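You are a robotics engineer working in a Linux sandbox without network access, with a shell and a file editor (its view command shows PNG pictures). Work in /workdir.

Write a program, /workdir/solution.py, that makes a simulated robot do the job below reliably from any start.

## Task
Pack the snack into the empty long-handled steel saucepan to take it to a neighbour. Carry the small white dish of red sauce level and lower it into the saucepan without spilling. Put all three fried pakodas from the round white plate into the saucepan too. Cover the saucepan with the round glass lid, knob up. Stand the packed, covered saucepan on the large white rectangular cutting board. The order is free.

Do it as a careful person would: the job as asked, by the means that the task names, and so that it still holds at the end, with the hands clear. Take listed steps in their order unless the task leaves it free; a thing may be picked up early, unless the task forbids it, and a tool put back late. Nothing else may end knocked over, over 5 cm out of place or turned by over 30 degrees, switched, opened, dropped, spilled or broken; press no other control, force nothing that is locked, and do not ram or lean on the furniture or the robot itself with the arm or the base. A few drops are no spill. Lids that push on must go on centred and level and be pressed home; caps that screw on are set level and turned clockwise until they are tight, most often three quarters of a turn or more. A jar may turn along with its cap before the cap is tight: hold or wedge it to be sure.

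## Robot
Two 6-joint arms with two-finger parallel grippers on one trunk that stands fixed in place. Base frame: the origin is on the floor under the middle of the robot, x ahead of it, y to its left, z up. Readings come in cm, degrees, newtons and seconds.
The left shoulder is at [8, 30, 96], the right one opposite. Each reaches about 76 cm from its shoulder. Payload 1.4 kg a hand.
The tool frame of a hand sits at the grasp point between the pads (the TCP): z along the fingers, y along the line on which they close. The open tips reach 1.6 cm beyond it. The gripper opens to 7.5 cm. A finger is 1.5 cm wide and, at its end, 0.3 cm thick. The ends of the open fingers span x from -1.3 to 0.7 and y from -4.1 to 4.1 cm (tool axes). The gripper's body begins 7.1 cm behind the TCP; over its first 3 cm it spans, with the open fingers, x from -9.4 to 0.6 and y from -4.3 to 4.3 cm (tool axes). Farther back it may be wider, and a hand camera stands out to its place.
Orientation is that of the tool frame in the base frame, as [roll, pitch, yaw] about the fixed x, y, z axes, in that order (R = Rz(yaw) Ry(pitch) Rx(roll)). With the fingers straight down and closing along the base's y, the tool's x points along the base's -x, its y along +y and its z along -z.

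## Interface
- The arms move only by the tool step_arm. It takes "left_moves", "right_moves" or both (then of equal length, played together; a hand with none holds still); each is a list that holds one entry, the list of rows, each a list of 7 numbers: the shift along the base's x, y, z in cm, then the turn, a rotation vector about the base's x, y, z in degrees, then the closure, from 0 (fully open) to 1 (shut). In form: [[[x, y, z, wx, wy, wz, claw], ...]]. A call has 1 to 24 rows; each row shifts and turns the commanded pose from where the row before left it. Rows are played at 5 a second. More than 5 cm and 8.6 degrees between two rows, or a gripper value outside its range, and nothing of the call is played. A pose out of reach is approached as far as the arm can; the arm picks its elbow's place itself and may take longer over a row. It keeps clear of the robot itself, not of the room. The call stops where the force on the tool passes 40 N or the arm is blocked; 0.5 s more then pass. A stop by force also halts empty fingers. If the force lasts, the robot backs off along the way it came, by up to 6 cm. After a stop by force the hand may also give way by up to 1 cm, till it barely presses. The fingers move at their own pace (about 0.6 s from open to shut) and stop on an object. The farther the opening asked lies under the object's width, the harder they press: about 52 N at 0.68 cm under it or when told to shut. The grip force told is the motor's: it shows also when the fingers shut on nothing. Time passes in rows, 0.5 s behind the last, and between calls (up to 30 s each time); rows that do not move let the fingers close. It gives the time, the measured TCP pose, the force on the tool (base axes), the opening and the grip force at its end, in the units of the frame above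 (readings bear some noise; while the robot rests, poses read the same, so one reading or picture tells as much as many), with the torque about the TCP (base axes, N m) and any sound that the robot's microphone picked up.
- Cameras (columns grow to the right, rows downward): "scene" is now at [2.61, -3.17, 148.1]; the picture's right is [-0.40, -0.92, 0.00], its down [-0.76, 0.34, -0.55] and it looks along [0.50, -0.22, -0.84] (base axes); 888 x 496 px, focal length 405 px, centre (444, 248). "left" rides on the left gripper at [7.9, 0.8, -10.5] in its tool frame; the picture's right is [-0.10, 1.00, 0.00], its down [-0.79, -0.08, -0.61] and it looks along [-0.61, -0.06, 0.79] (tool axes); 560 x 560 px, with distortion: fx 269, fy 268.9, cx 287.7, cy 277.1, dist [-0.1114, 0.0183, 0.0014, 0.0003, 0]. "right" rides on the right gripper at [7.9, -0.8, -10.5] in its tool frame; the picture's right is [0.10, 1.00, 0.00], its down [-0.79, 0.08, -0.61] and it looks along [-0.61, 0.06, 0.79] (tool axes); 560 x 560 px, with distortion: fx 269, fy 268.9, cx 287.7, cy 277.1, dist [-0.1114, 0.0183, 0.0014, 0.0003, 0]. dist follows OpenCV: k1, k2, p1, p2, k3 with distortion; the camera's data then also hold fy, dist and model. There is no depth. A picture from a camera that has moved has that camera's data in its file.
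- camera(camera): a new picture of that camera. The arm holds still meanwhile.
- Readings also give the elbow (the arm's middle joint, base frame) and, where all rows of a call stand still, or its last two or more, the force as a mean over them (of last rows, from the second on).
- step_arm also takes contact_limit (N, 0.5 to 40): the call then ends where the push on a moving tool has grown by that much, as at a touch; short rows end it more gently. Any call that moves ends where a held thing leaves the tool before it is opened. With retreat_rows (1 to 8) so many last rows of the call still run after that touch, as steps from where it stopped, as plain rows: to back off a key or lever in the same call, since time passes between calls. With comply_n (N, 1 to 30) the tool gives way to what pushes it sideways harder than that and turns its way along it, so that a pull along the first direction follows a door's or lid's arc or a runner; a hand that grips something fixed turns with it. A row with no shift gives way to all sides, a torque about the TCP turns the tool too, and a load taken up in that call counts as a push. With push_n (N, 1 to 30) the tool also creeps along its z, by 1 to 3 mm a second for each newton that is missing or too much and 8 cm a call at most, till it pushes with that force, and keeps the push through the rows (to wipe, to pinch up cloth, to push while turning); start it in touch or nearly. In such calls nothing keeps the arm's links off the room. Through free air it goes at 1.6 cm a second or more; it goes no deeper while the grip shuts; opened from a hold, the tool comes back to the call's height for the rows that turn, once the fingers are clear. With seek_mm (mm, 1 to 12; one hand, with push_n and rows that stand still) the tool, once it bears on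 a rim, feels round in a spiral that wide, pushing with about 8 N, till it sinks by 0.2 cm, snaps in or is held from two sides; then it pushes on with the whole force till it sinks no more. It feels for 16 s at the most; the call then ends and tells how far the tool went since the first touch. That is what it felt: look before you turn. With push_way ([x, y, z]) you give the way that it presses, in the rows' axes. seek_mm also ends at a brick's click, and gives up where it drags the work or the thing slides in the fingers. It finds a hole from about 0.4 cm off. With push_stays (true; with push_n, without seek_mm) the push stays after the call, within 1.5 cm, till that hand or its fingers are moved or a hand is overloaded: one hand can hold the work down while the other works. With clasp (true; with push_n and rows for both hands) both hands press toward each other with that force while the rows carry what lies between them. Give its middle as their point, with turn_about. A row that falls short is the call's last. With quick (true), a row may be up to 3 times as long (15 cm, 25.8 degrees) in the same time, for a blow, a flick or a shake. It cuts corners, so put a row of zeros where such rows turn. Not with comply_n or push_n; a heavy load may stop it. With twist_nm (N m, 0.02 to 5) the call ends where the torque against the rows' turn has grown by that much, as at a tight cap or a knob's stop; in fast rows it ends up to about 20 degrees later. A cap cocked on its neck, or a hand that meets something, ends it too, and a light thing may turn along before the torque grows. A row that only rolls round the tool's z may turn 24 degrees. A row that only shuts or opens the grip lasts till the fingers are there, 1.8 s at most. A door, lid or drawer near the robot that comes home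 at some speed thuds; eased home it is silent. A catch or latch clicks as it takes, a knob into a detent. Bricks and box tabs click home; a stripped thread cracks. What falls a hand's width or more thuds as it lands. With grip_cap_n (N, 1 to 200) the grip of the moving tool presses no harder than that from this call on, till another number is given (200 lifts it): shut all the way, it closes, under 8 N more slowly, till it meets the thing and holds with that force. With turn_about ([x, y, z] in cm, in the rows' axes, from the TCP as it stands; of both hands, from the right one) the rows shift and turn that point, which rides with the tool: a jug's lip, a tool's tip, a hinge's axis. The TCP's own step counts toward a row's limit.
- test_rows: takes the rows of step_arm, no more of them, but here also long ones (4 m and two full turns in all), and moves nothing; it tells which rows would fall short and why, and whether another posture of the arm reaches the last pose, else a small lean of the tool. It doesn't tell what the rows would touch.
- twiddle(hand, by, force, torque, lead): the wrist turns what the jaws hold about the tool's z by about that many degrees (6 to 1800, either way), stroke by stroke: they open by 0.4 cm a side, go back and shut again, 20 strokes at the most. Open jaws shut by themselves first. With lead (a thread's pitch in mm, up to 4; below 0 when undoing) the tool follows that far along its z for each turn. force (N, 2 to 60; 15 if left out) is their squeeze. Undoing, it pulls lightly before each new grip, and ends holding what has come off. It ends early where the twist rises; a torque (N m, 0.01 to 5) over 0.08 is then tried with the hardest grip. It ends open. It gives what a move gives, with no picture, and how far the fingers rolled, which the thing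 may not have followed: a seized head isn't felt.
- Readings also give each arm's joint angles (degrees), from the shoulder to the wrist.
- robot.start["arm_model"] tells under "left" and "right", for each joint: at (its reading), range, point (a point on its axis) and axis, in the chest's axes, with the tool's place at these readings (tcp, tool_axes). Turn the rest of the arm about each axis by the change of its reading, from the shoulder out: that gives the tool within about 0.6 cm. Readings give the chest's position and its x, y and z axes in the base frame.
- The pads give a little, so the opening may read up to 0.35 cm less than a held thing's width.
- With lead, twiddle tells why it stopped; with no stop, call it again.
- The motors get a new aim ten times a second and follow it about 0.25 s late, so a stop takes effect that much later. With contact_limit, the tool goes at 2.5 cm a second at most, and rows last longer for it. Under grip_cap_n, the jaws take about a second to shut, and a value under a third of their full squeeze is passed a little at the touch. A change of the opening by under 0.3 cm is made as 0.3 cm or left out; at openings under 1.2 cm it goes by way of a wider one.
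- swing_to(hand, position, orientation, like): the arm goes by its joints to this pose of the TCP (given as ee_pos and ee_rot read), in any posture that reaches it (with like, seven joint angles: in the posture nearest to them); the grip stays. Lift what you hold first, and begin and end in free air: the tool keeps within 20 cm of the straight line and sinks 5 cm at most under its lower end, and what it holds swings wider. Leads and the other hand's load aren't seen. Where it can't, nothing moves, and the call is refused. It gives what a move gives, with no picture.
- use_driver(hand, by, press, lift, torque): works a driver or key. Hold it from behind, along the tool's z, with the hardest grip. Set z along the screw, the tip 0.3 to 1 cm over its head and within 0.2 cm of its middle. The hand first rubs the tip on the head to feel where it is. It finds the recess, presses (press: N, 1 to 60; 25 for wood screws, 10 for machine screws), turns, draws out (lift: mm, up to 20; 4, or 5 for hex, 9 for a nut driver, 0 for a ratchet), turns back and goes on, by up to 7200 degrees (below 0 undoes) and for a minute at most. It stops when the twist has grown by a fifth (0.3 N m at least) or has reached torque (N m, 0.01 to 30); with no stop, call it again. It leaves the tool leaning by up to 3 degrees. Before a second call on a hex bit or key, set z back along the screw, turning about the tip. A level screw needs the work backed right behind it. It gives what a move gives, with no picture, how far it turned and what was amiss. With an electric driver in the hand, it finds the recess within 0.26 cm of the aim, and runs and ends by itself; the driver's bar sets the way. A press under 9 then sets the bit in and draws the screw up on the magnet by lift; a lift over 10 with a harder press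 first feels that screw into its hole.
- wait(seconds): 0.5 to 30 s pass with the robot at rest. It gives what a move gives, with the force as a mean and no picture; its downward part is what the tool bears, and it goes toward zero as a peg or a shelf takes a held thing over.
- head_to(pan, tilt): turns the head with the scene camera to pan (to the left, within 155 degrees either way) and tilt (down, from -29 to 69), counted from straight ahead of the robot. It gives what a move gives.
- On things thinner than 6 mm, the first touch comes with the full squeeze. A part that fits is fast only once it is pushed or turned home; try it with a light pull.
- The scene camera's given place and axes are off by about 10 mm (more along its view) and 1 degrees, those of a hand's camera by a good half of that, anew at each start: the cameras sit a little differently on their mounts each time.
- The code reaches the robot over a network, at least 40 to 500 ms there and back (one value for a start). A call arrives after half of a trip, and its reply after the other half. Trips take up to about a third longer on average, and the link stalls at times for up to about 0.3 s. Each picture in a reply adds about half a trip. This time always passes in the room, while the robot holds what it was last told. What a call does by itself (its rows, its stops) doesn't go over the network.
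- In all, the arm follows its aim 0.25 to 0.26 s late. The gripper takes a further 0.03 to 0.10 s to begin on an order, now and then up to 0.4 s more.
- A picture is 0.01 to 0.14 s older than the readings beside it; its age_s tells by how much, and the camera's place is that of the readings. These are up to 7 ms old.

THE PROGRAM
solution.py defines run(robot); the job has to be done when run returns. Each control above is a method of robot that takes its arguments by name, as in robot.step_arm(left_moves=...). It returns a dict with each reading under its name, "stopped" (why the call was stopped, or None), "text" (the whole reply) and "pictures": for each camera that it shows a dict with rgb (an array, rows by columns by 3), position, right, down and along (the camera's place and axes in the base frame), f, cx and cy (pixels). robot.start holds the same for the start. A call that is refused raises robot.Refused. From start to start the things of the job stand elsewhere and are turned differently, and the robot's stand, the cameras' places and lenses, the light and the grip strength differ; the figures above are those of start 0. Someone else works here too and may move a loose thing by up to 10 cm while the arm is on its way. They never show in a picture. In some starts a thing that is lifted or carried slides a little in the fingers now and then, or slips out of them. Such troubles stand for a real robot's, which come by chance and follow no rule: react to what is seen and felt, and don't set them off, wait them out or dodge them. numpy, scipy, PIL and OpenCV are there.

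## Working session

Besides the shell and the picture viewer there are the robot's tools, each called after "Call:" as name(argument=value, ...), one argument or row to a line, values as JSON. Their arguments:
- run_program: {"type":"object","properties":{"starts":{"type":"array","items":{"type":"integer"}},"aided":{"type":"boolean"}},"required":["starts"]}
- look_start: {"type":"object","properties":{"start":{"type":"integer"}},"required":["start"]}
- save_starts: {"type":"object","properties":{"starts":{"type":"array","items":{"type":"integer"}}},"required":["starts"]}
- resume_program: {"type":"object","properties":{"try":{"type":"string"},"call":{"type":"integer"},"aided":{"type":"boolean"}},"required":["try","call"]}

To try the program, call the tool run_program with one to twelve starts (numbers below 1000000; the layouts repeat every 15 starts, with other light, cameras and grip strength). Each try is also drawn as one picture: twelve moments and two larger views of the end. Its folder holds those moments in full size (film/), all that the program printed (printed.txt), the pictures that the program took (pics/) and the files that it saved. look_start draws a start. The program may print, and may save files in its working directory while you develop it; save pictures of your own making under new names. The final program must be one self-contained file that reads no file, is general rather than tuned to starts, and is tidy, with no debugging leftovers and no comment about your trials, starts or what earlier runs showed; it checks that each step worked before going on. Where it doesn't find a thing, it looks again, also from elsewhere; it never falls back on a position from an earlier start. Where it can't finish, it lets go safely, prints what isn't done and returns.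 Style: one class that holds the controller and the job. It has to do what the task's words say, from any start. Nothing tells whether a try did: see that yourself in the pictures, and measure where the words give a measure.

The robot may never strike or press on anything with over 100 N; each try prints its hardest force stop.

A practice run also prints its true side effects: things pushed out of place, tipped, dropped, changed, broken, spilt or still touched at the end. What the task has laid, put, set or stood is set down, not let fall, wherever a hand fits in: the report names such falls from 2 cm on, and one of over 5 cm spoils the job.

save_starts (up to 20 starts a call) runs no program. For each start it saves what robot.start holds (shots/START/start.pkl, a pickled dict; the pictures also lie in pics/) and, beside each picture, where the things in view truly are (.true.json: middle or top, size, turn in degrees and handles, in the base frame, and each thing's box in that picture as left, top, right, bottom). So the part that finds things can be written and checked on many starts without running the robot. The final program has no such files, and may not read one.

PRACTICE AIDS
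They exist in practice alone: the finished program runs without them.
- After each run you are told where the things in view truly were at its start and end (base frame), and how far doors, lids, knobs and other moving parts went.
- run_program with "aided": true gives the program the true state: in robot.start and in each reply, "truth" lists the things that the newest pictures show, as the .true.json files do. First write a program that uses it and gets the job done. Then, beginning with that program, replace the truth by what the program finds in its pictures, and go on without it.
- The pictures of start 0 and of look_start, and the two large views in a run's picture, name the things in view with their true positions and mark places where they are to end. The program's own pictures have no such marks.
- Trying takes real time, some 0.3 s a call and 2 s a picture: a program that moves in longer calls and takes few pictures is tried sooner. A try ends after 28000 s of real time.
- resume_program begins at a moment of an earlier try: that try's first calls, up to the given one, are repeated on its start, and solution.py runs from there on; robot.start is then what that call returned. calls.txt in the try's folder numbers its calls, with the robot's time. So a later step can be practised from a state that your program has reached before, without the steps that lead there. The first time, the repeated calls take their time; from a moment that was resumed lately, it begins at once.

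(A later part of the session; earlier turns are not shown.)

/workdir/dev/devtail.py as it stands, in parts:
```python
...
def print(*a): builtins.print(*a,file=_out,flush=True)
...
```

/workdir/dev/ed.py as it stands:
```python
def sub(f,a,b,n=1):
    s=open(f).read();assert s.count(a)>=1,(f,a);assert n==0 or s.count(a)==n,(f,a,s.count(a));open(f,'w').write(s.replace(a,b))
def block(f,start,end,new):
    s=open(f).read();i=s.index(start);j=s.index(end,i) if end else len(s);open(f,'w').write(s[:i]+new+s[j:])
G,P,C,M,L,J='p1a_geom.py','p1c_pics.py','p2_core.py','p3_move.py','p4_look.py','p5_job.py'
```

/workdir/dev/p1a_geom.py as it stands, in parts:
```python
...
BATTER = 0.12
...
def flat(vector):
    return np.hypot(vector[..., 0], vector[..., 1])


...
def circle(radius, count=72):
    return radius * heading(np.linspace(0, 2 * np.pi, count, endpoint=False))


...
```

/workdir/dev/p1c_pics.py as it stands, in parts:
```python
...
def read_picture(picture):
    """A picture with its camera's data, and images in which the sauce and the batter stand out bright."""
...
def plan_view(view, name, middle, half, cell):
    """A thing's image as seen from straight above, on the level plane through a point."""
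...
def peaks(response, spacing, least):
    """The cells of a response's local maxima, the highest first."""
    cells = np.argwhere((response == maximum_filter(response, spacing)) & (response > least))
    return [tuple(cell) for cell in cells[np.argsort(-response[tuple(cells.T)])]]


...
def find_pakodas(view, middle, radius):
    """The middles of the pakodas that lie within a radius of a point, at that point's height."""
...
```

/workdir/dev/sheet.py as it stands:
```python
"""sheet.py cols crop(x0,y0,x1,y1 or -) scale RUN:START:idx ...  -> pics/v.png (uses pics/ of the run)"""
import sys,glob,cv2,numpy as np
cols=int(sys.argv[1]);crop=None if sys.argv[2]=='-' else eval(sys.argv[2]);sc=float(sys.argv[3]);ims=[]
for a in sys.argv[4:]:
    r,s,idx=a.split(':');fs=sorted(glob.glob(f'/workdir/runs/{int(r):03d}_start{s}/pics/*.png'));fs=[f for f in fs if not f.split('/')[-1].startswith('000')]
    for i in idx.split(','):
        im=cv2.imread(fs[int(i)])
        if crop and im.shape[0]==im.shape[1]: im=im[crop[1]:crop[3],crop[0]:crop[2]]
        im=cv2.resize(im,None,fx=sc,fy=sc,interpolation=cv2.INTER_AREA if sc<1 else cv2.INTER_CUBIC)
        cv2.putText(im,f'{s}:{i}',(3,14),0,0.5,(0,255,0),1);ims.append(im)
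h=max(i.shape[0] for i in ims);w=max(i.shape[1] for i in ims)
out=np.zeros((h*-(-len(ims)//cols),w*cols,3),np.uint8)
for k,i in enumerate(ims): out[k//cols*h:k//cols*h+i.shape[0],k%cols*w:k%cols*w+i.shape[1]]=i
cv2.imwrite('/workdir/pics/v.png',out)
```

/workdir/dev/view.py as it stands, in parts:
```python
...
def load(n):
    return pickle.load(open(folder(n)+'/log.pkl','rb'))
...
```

View /workdir/pics/v.png

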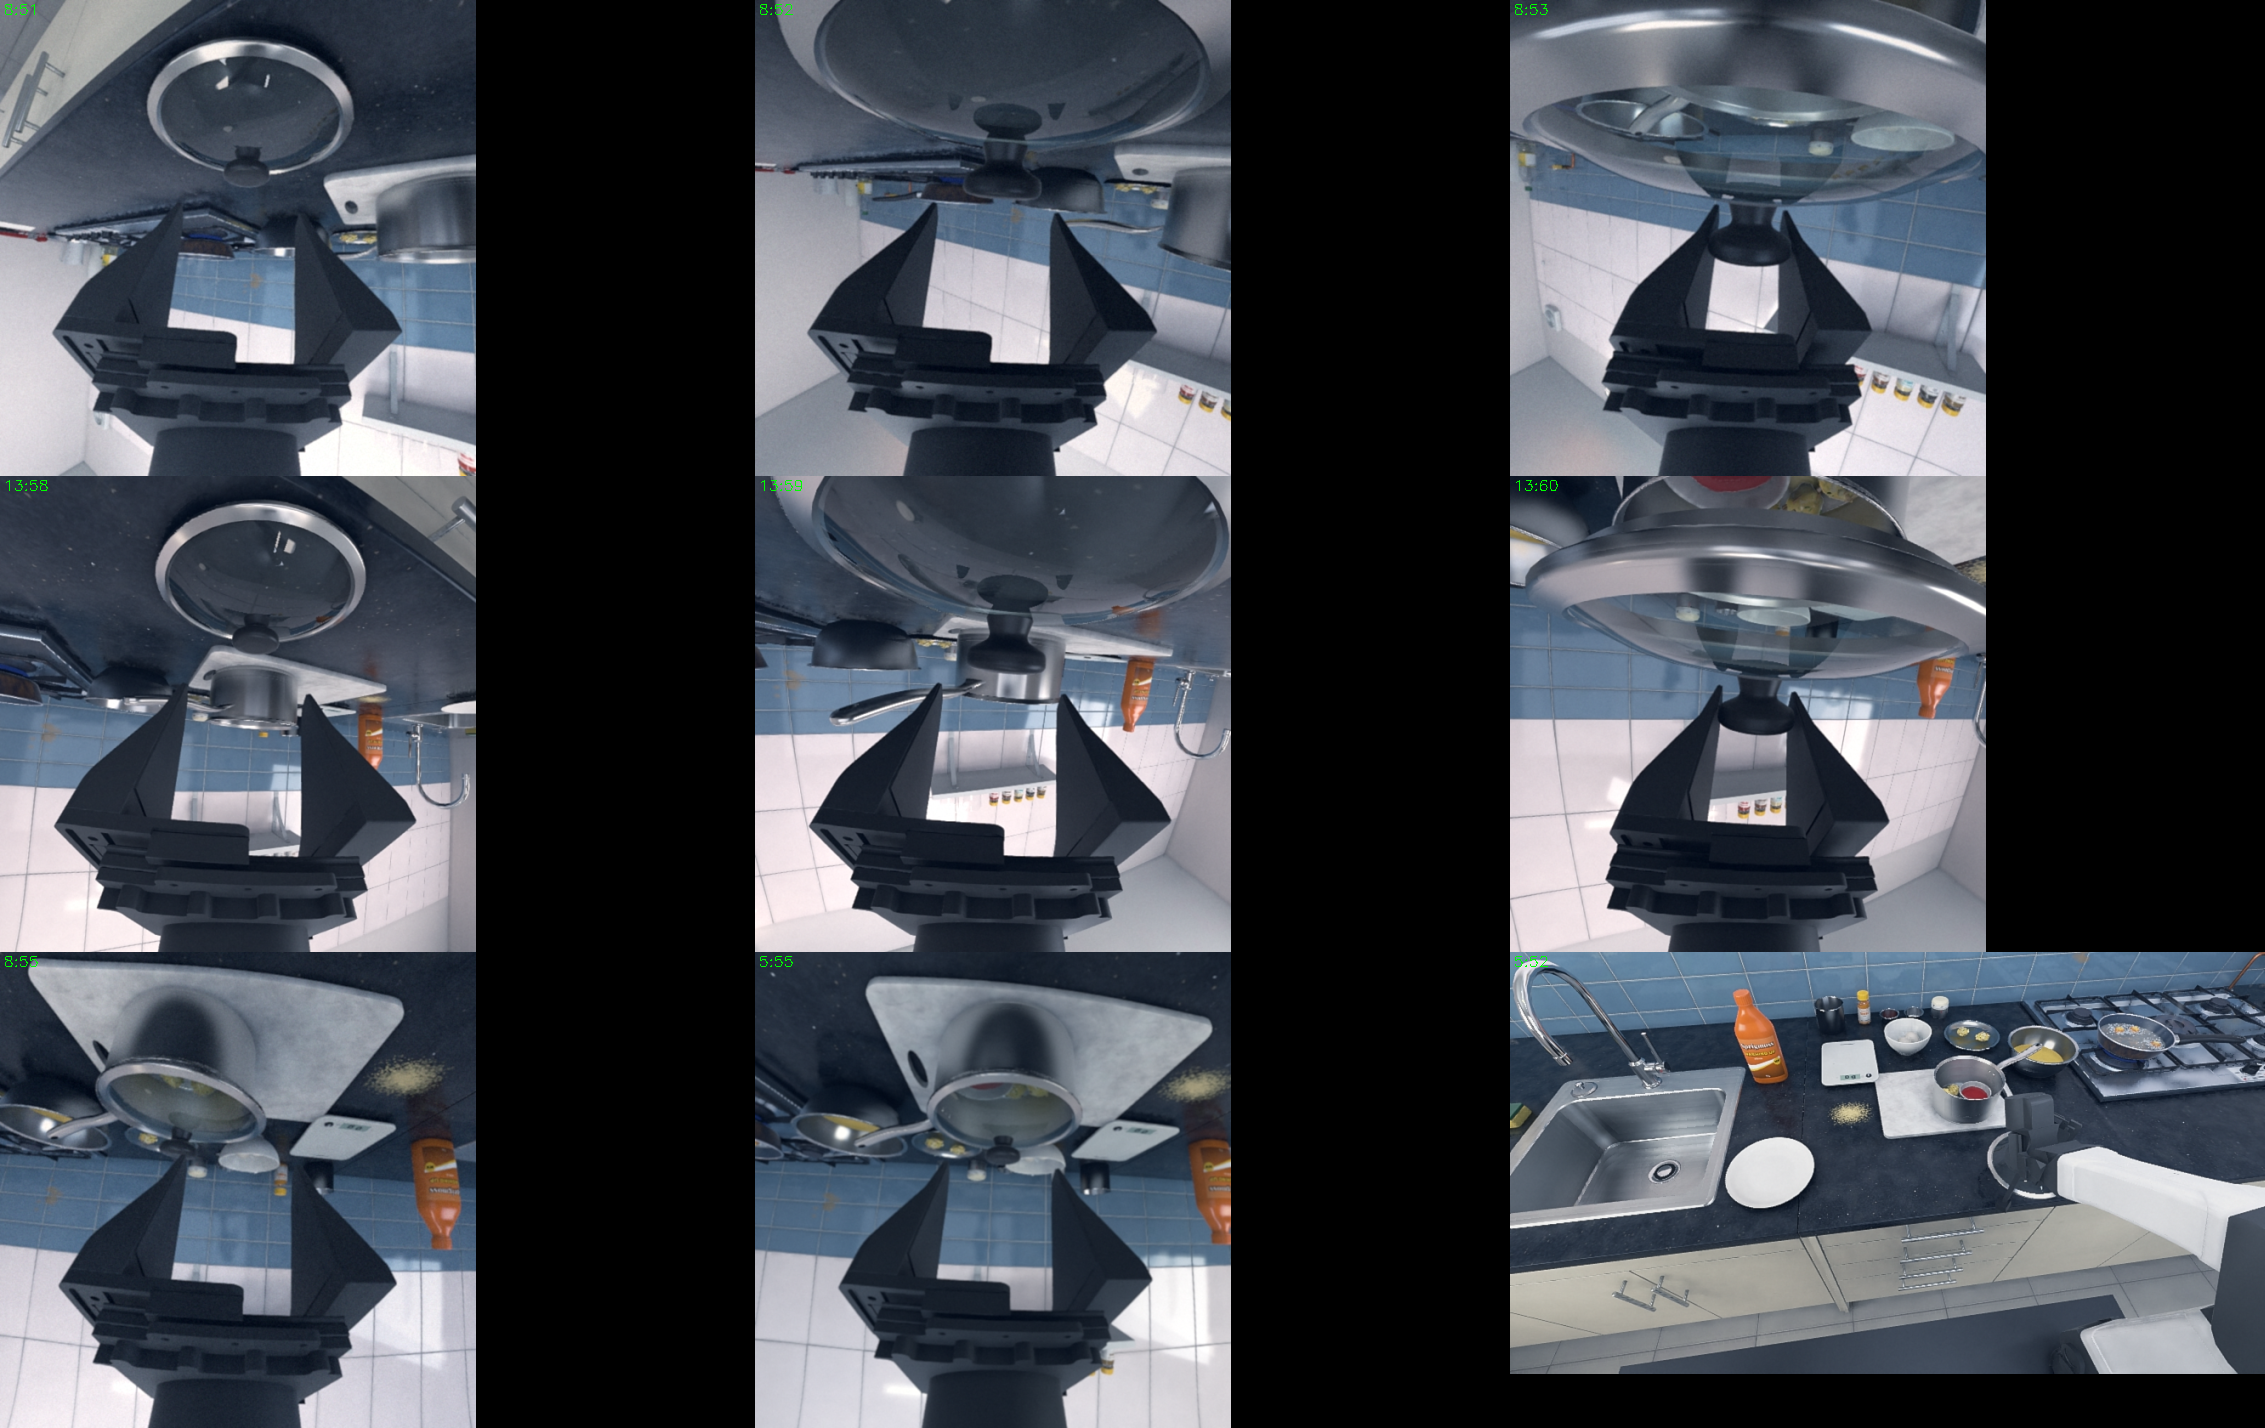

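```bash
cd /workdir; python dev/sheet.py 4 - 0.7 12:9:28,37,39 12:0:46,55 12:13:44 12:8:37 12:14:40; python - <<'E'
import pickle,glob
for s in range(15):
    d=pickle.load(open(f'/workdir/shots/{s}/start.pkl','rb'));print(s,d['left_ee_pos'],d['right_ee_pos'],d['left_ee_rot'],d['chest position'],d['head pan, tilt'])
E
```

```text
0 [30.71, 29.74, 88.58] [30.65, -30.03, 88.46] [-179.6, 0.4, 179.5] [0.03, 0.02, 96.0] [-23.8, 56.6]
1 [39.4, 30.09, 88.94] [30.52, -30.03, 88.43] [-179.6, -0.8, -180.0] [0.02, -0.0, 96.02] [-25.1, 53.5]
2 [39.68, 30.04, 88.72] [39.86, -30.27, 88.57] [179.7, 0.0, 179.6] [0.0, -0.02, 95.99] [-2.8, 51.3]
3 [30.52, 30.19, 88.49] [30.73, -29.99, 88.44] [179.7, -0.1, -179.9] [-0.0, 0.01, 96.0] [-18.6, 53.4]
4 [30.55, 30.03, 103.32] [23.69, -46.28, 103.44] [-179.6, 0.1, -179.9] [-0.02, 0.0, 96.0] [-26.9, 54.5]
5 [30.42, 29.87, 88.75] [30.63, -30.24, 88.43] [-179.5, -0.3, 179.7] [-0.01, -0.01, 96.02] [-8.8, 55.4]
6 [29.19, 37.79, 88.43] [29.29, -37.58, 88.42] [179.5, -0.1, 179.5] [-0.0, 0.01, 95.99] [-7.7, 48.3]
7 [30.67, 29.78, 88.53] [30.66, -30.02, 88.46] [-179.7, 0.4, 179.4] [0.01, 0.02, 96.01] [-17.0, 55.4]
8 [30.68, 30.03, 88.51] [30.65, -30.05, 88.46] [179.7, 0.4, 179.5] [0.01, -0.0, 95.99] [-14.6, 42.3]
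9 [30.5, 29.99, 88.51] [30.74, -30.01, 88.45] [179.7, -0.1, 179.6] [0.0, -0.01, 96.0] [-11.6, 51.7]
10 [30.26, 29.75, 89.03] [30.32, -29.8, 88.49] [-179.5, -0.6, 179.5] [-0.0, -0.0, 95.99] [-9.8, 51.4]
11 [30.56, 30.22, 88.5] [30.89, -30.28, 88.54] [179.7, 0.1, -180.0] [-0.0, -0.01, 96.01] [-14.1, 41.7]
12 [30.55, 29.8, 88.52] [30.67, -29.99, 88.45] [-179.6, 0.1, 179.4] [0.01, -0.01, 96.0] [-17.5, 54.1]
13 [30.66, 30.0, 88.48] [30.6, -30.21, 88.42] [179.7, 0.2, 179.4] [0.01, -0.0, 96.0] [-21.6, 58.0]
14 [30.7, 29.99, 88.42] [30.6, -29.87, 88.39] [179.7, 0.3, 179.3] [0.0, -0.01, 96.0] [-11.9, 52.8]
```

View /workdir/pics/v.png

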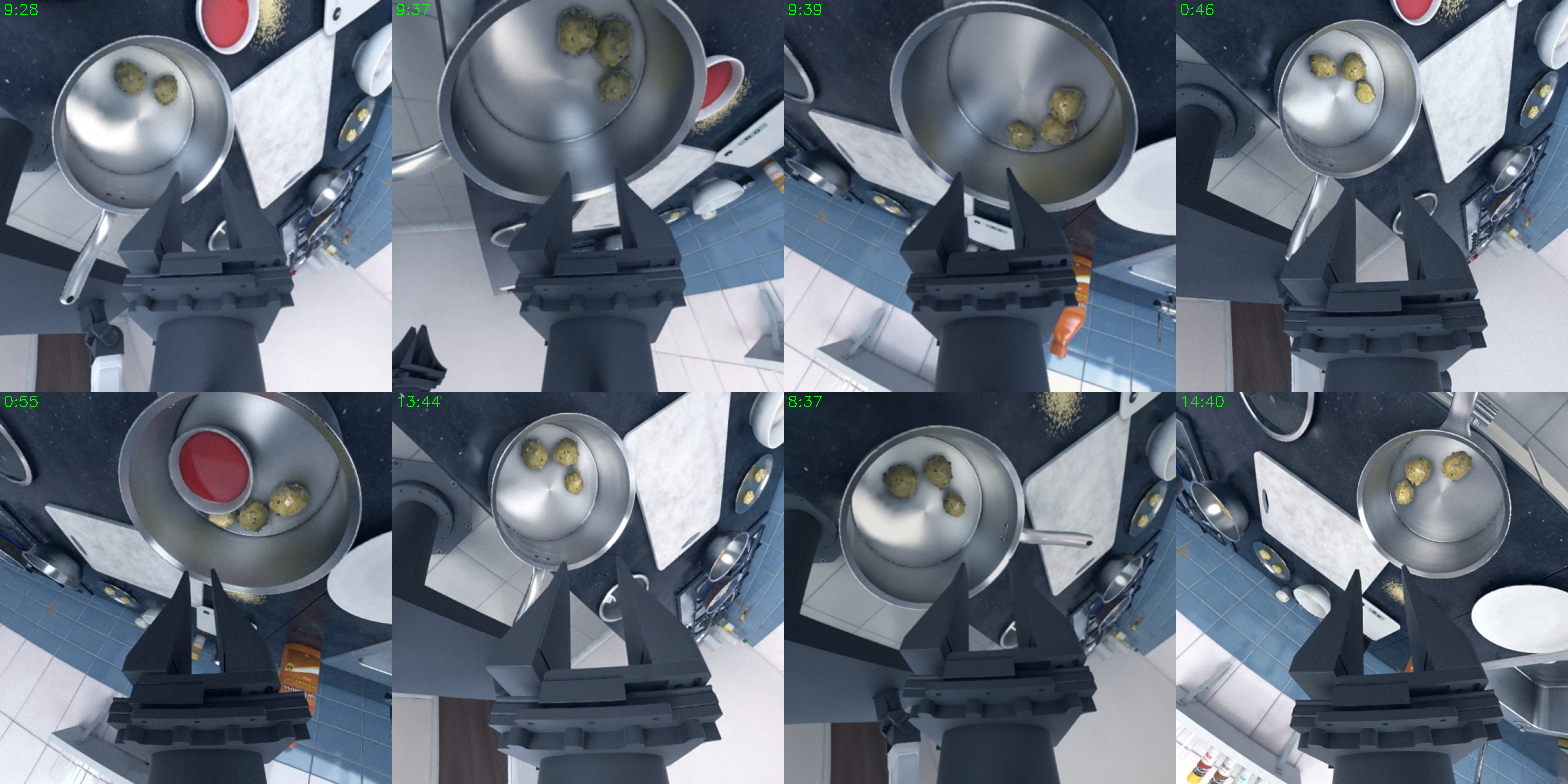

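```bash
cd /workdir/dev; python - <<'E'
from ed import *
block(P,'def find_pakodas','def gripper_outline','''def find_pakodas(view, middle, radius):
    """The middles of the pakodas that lie within a radius of a point, at that point's height."""
    plan = plan_view(view, "pakoda", middle, radius + 4, 0.15)
    batter = ((plan.image > BATTER) & plan.seen).astype(np.uint8)
    batter = cv2.morphologyEx(batter, cv2.MORPH_CLOSE, cv2.getStructuringElement(cv2.MORPH_ELLIPSE, (5, 5)))
    thickness = plan.cell * cv2.GaussianBlur(cv2.distanceTransform(batter, cv2.DIST_L2, 5), (0, 0), 1.5)
    cores = []
    for cell in peaks(thickness, int(1.6 / plan.cell), 0.75):
        if all(flat(plan.points[cell] - other) > 2.3 for other in cores):
            cores.append(plan.points[cell])
    if not cores:
        return []
    points = plan.points[batter > 0]
    distances = flat(points - np.array(cores)[:, None])
    found = [points[(own == distances.min(axis=0)) & (own < 2.3)].mean(axis=0) for own in distances]
    return [place for place in found if flat(place - middle) < radius]


''')
E
cat > t_pak.py <<'E'
import sys,glob,json,cv2,numpy as np
exec(open('/workdir/dev/p1a_geom.py').read());exec(open('/workdir/dev/p1c_pics.py').read())
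ims=[]
for a in sys.argv[1:]:
    r,s,idx=a.split(':');fs=sorted(glob.glob(f'/workdir/runs/{int(r):03d}_start{s}/pics/*.png'));fs=[f for f in fs if not f.split('/')[-1].startswith('000')]
    for i in idx.split(','):
        f=fs[int(i)];d=json.load(open(f[:-4]+'.json'));d['rgb']=cv2.imread(f)[...,::-1].copy();v=read_picture(d)
        ray=v.axes[2]-0.45*v.axes[1];mid=v.position+ray*(88.7-v.position[2])/ray[2] if 'scene' not in f else np.array([51,22,88.7])
        plan=plan_view(v,'pakoda',mid,13,0.15);found=find_pakodas(v,mid,9)
        im=cv2.cvtColor(np.clip(plan.image*400,0,255).astype(np.uint8),cv2.COLOR_GRAY2BGR);im[(plan.image>BATTER),0]=0;im=cv2.resize(im,None,fx=1.6,fy=1.6)
        for p in found:
            c=((p-plan.points[0,0])/0.15*1.6)[:2];cv2.circle(im,(int(c[1]),int(c[0])),17,(0,0,255),1)
        cv2.putText(im,f'{s}:{i} {len(found)}',(3,14),0,0.5,(0,255,0),1);ims.append(im)
cols=5;h,w=ims[0].shape[:2];out=np.zeros((h*-(-len(ims)//cols),w*cols,3),np.uint8)
for k,i in enumerate(ims): out[k//cols*h:k//cols*h+h,k%cols*w:k%cols*w+w]=i
cv2.imwrite('/workdir/pics/v.png',out)
E
python t_pak.py 12:9:28,37,39,41,8 12:0:46,55 12:13:44,36,33 12:8:37,24,29,21 12:14:40
```

```text
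(no output)
```

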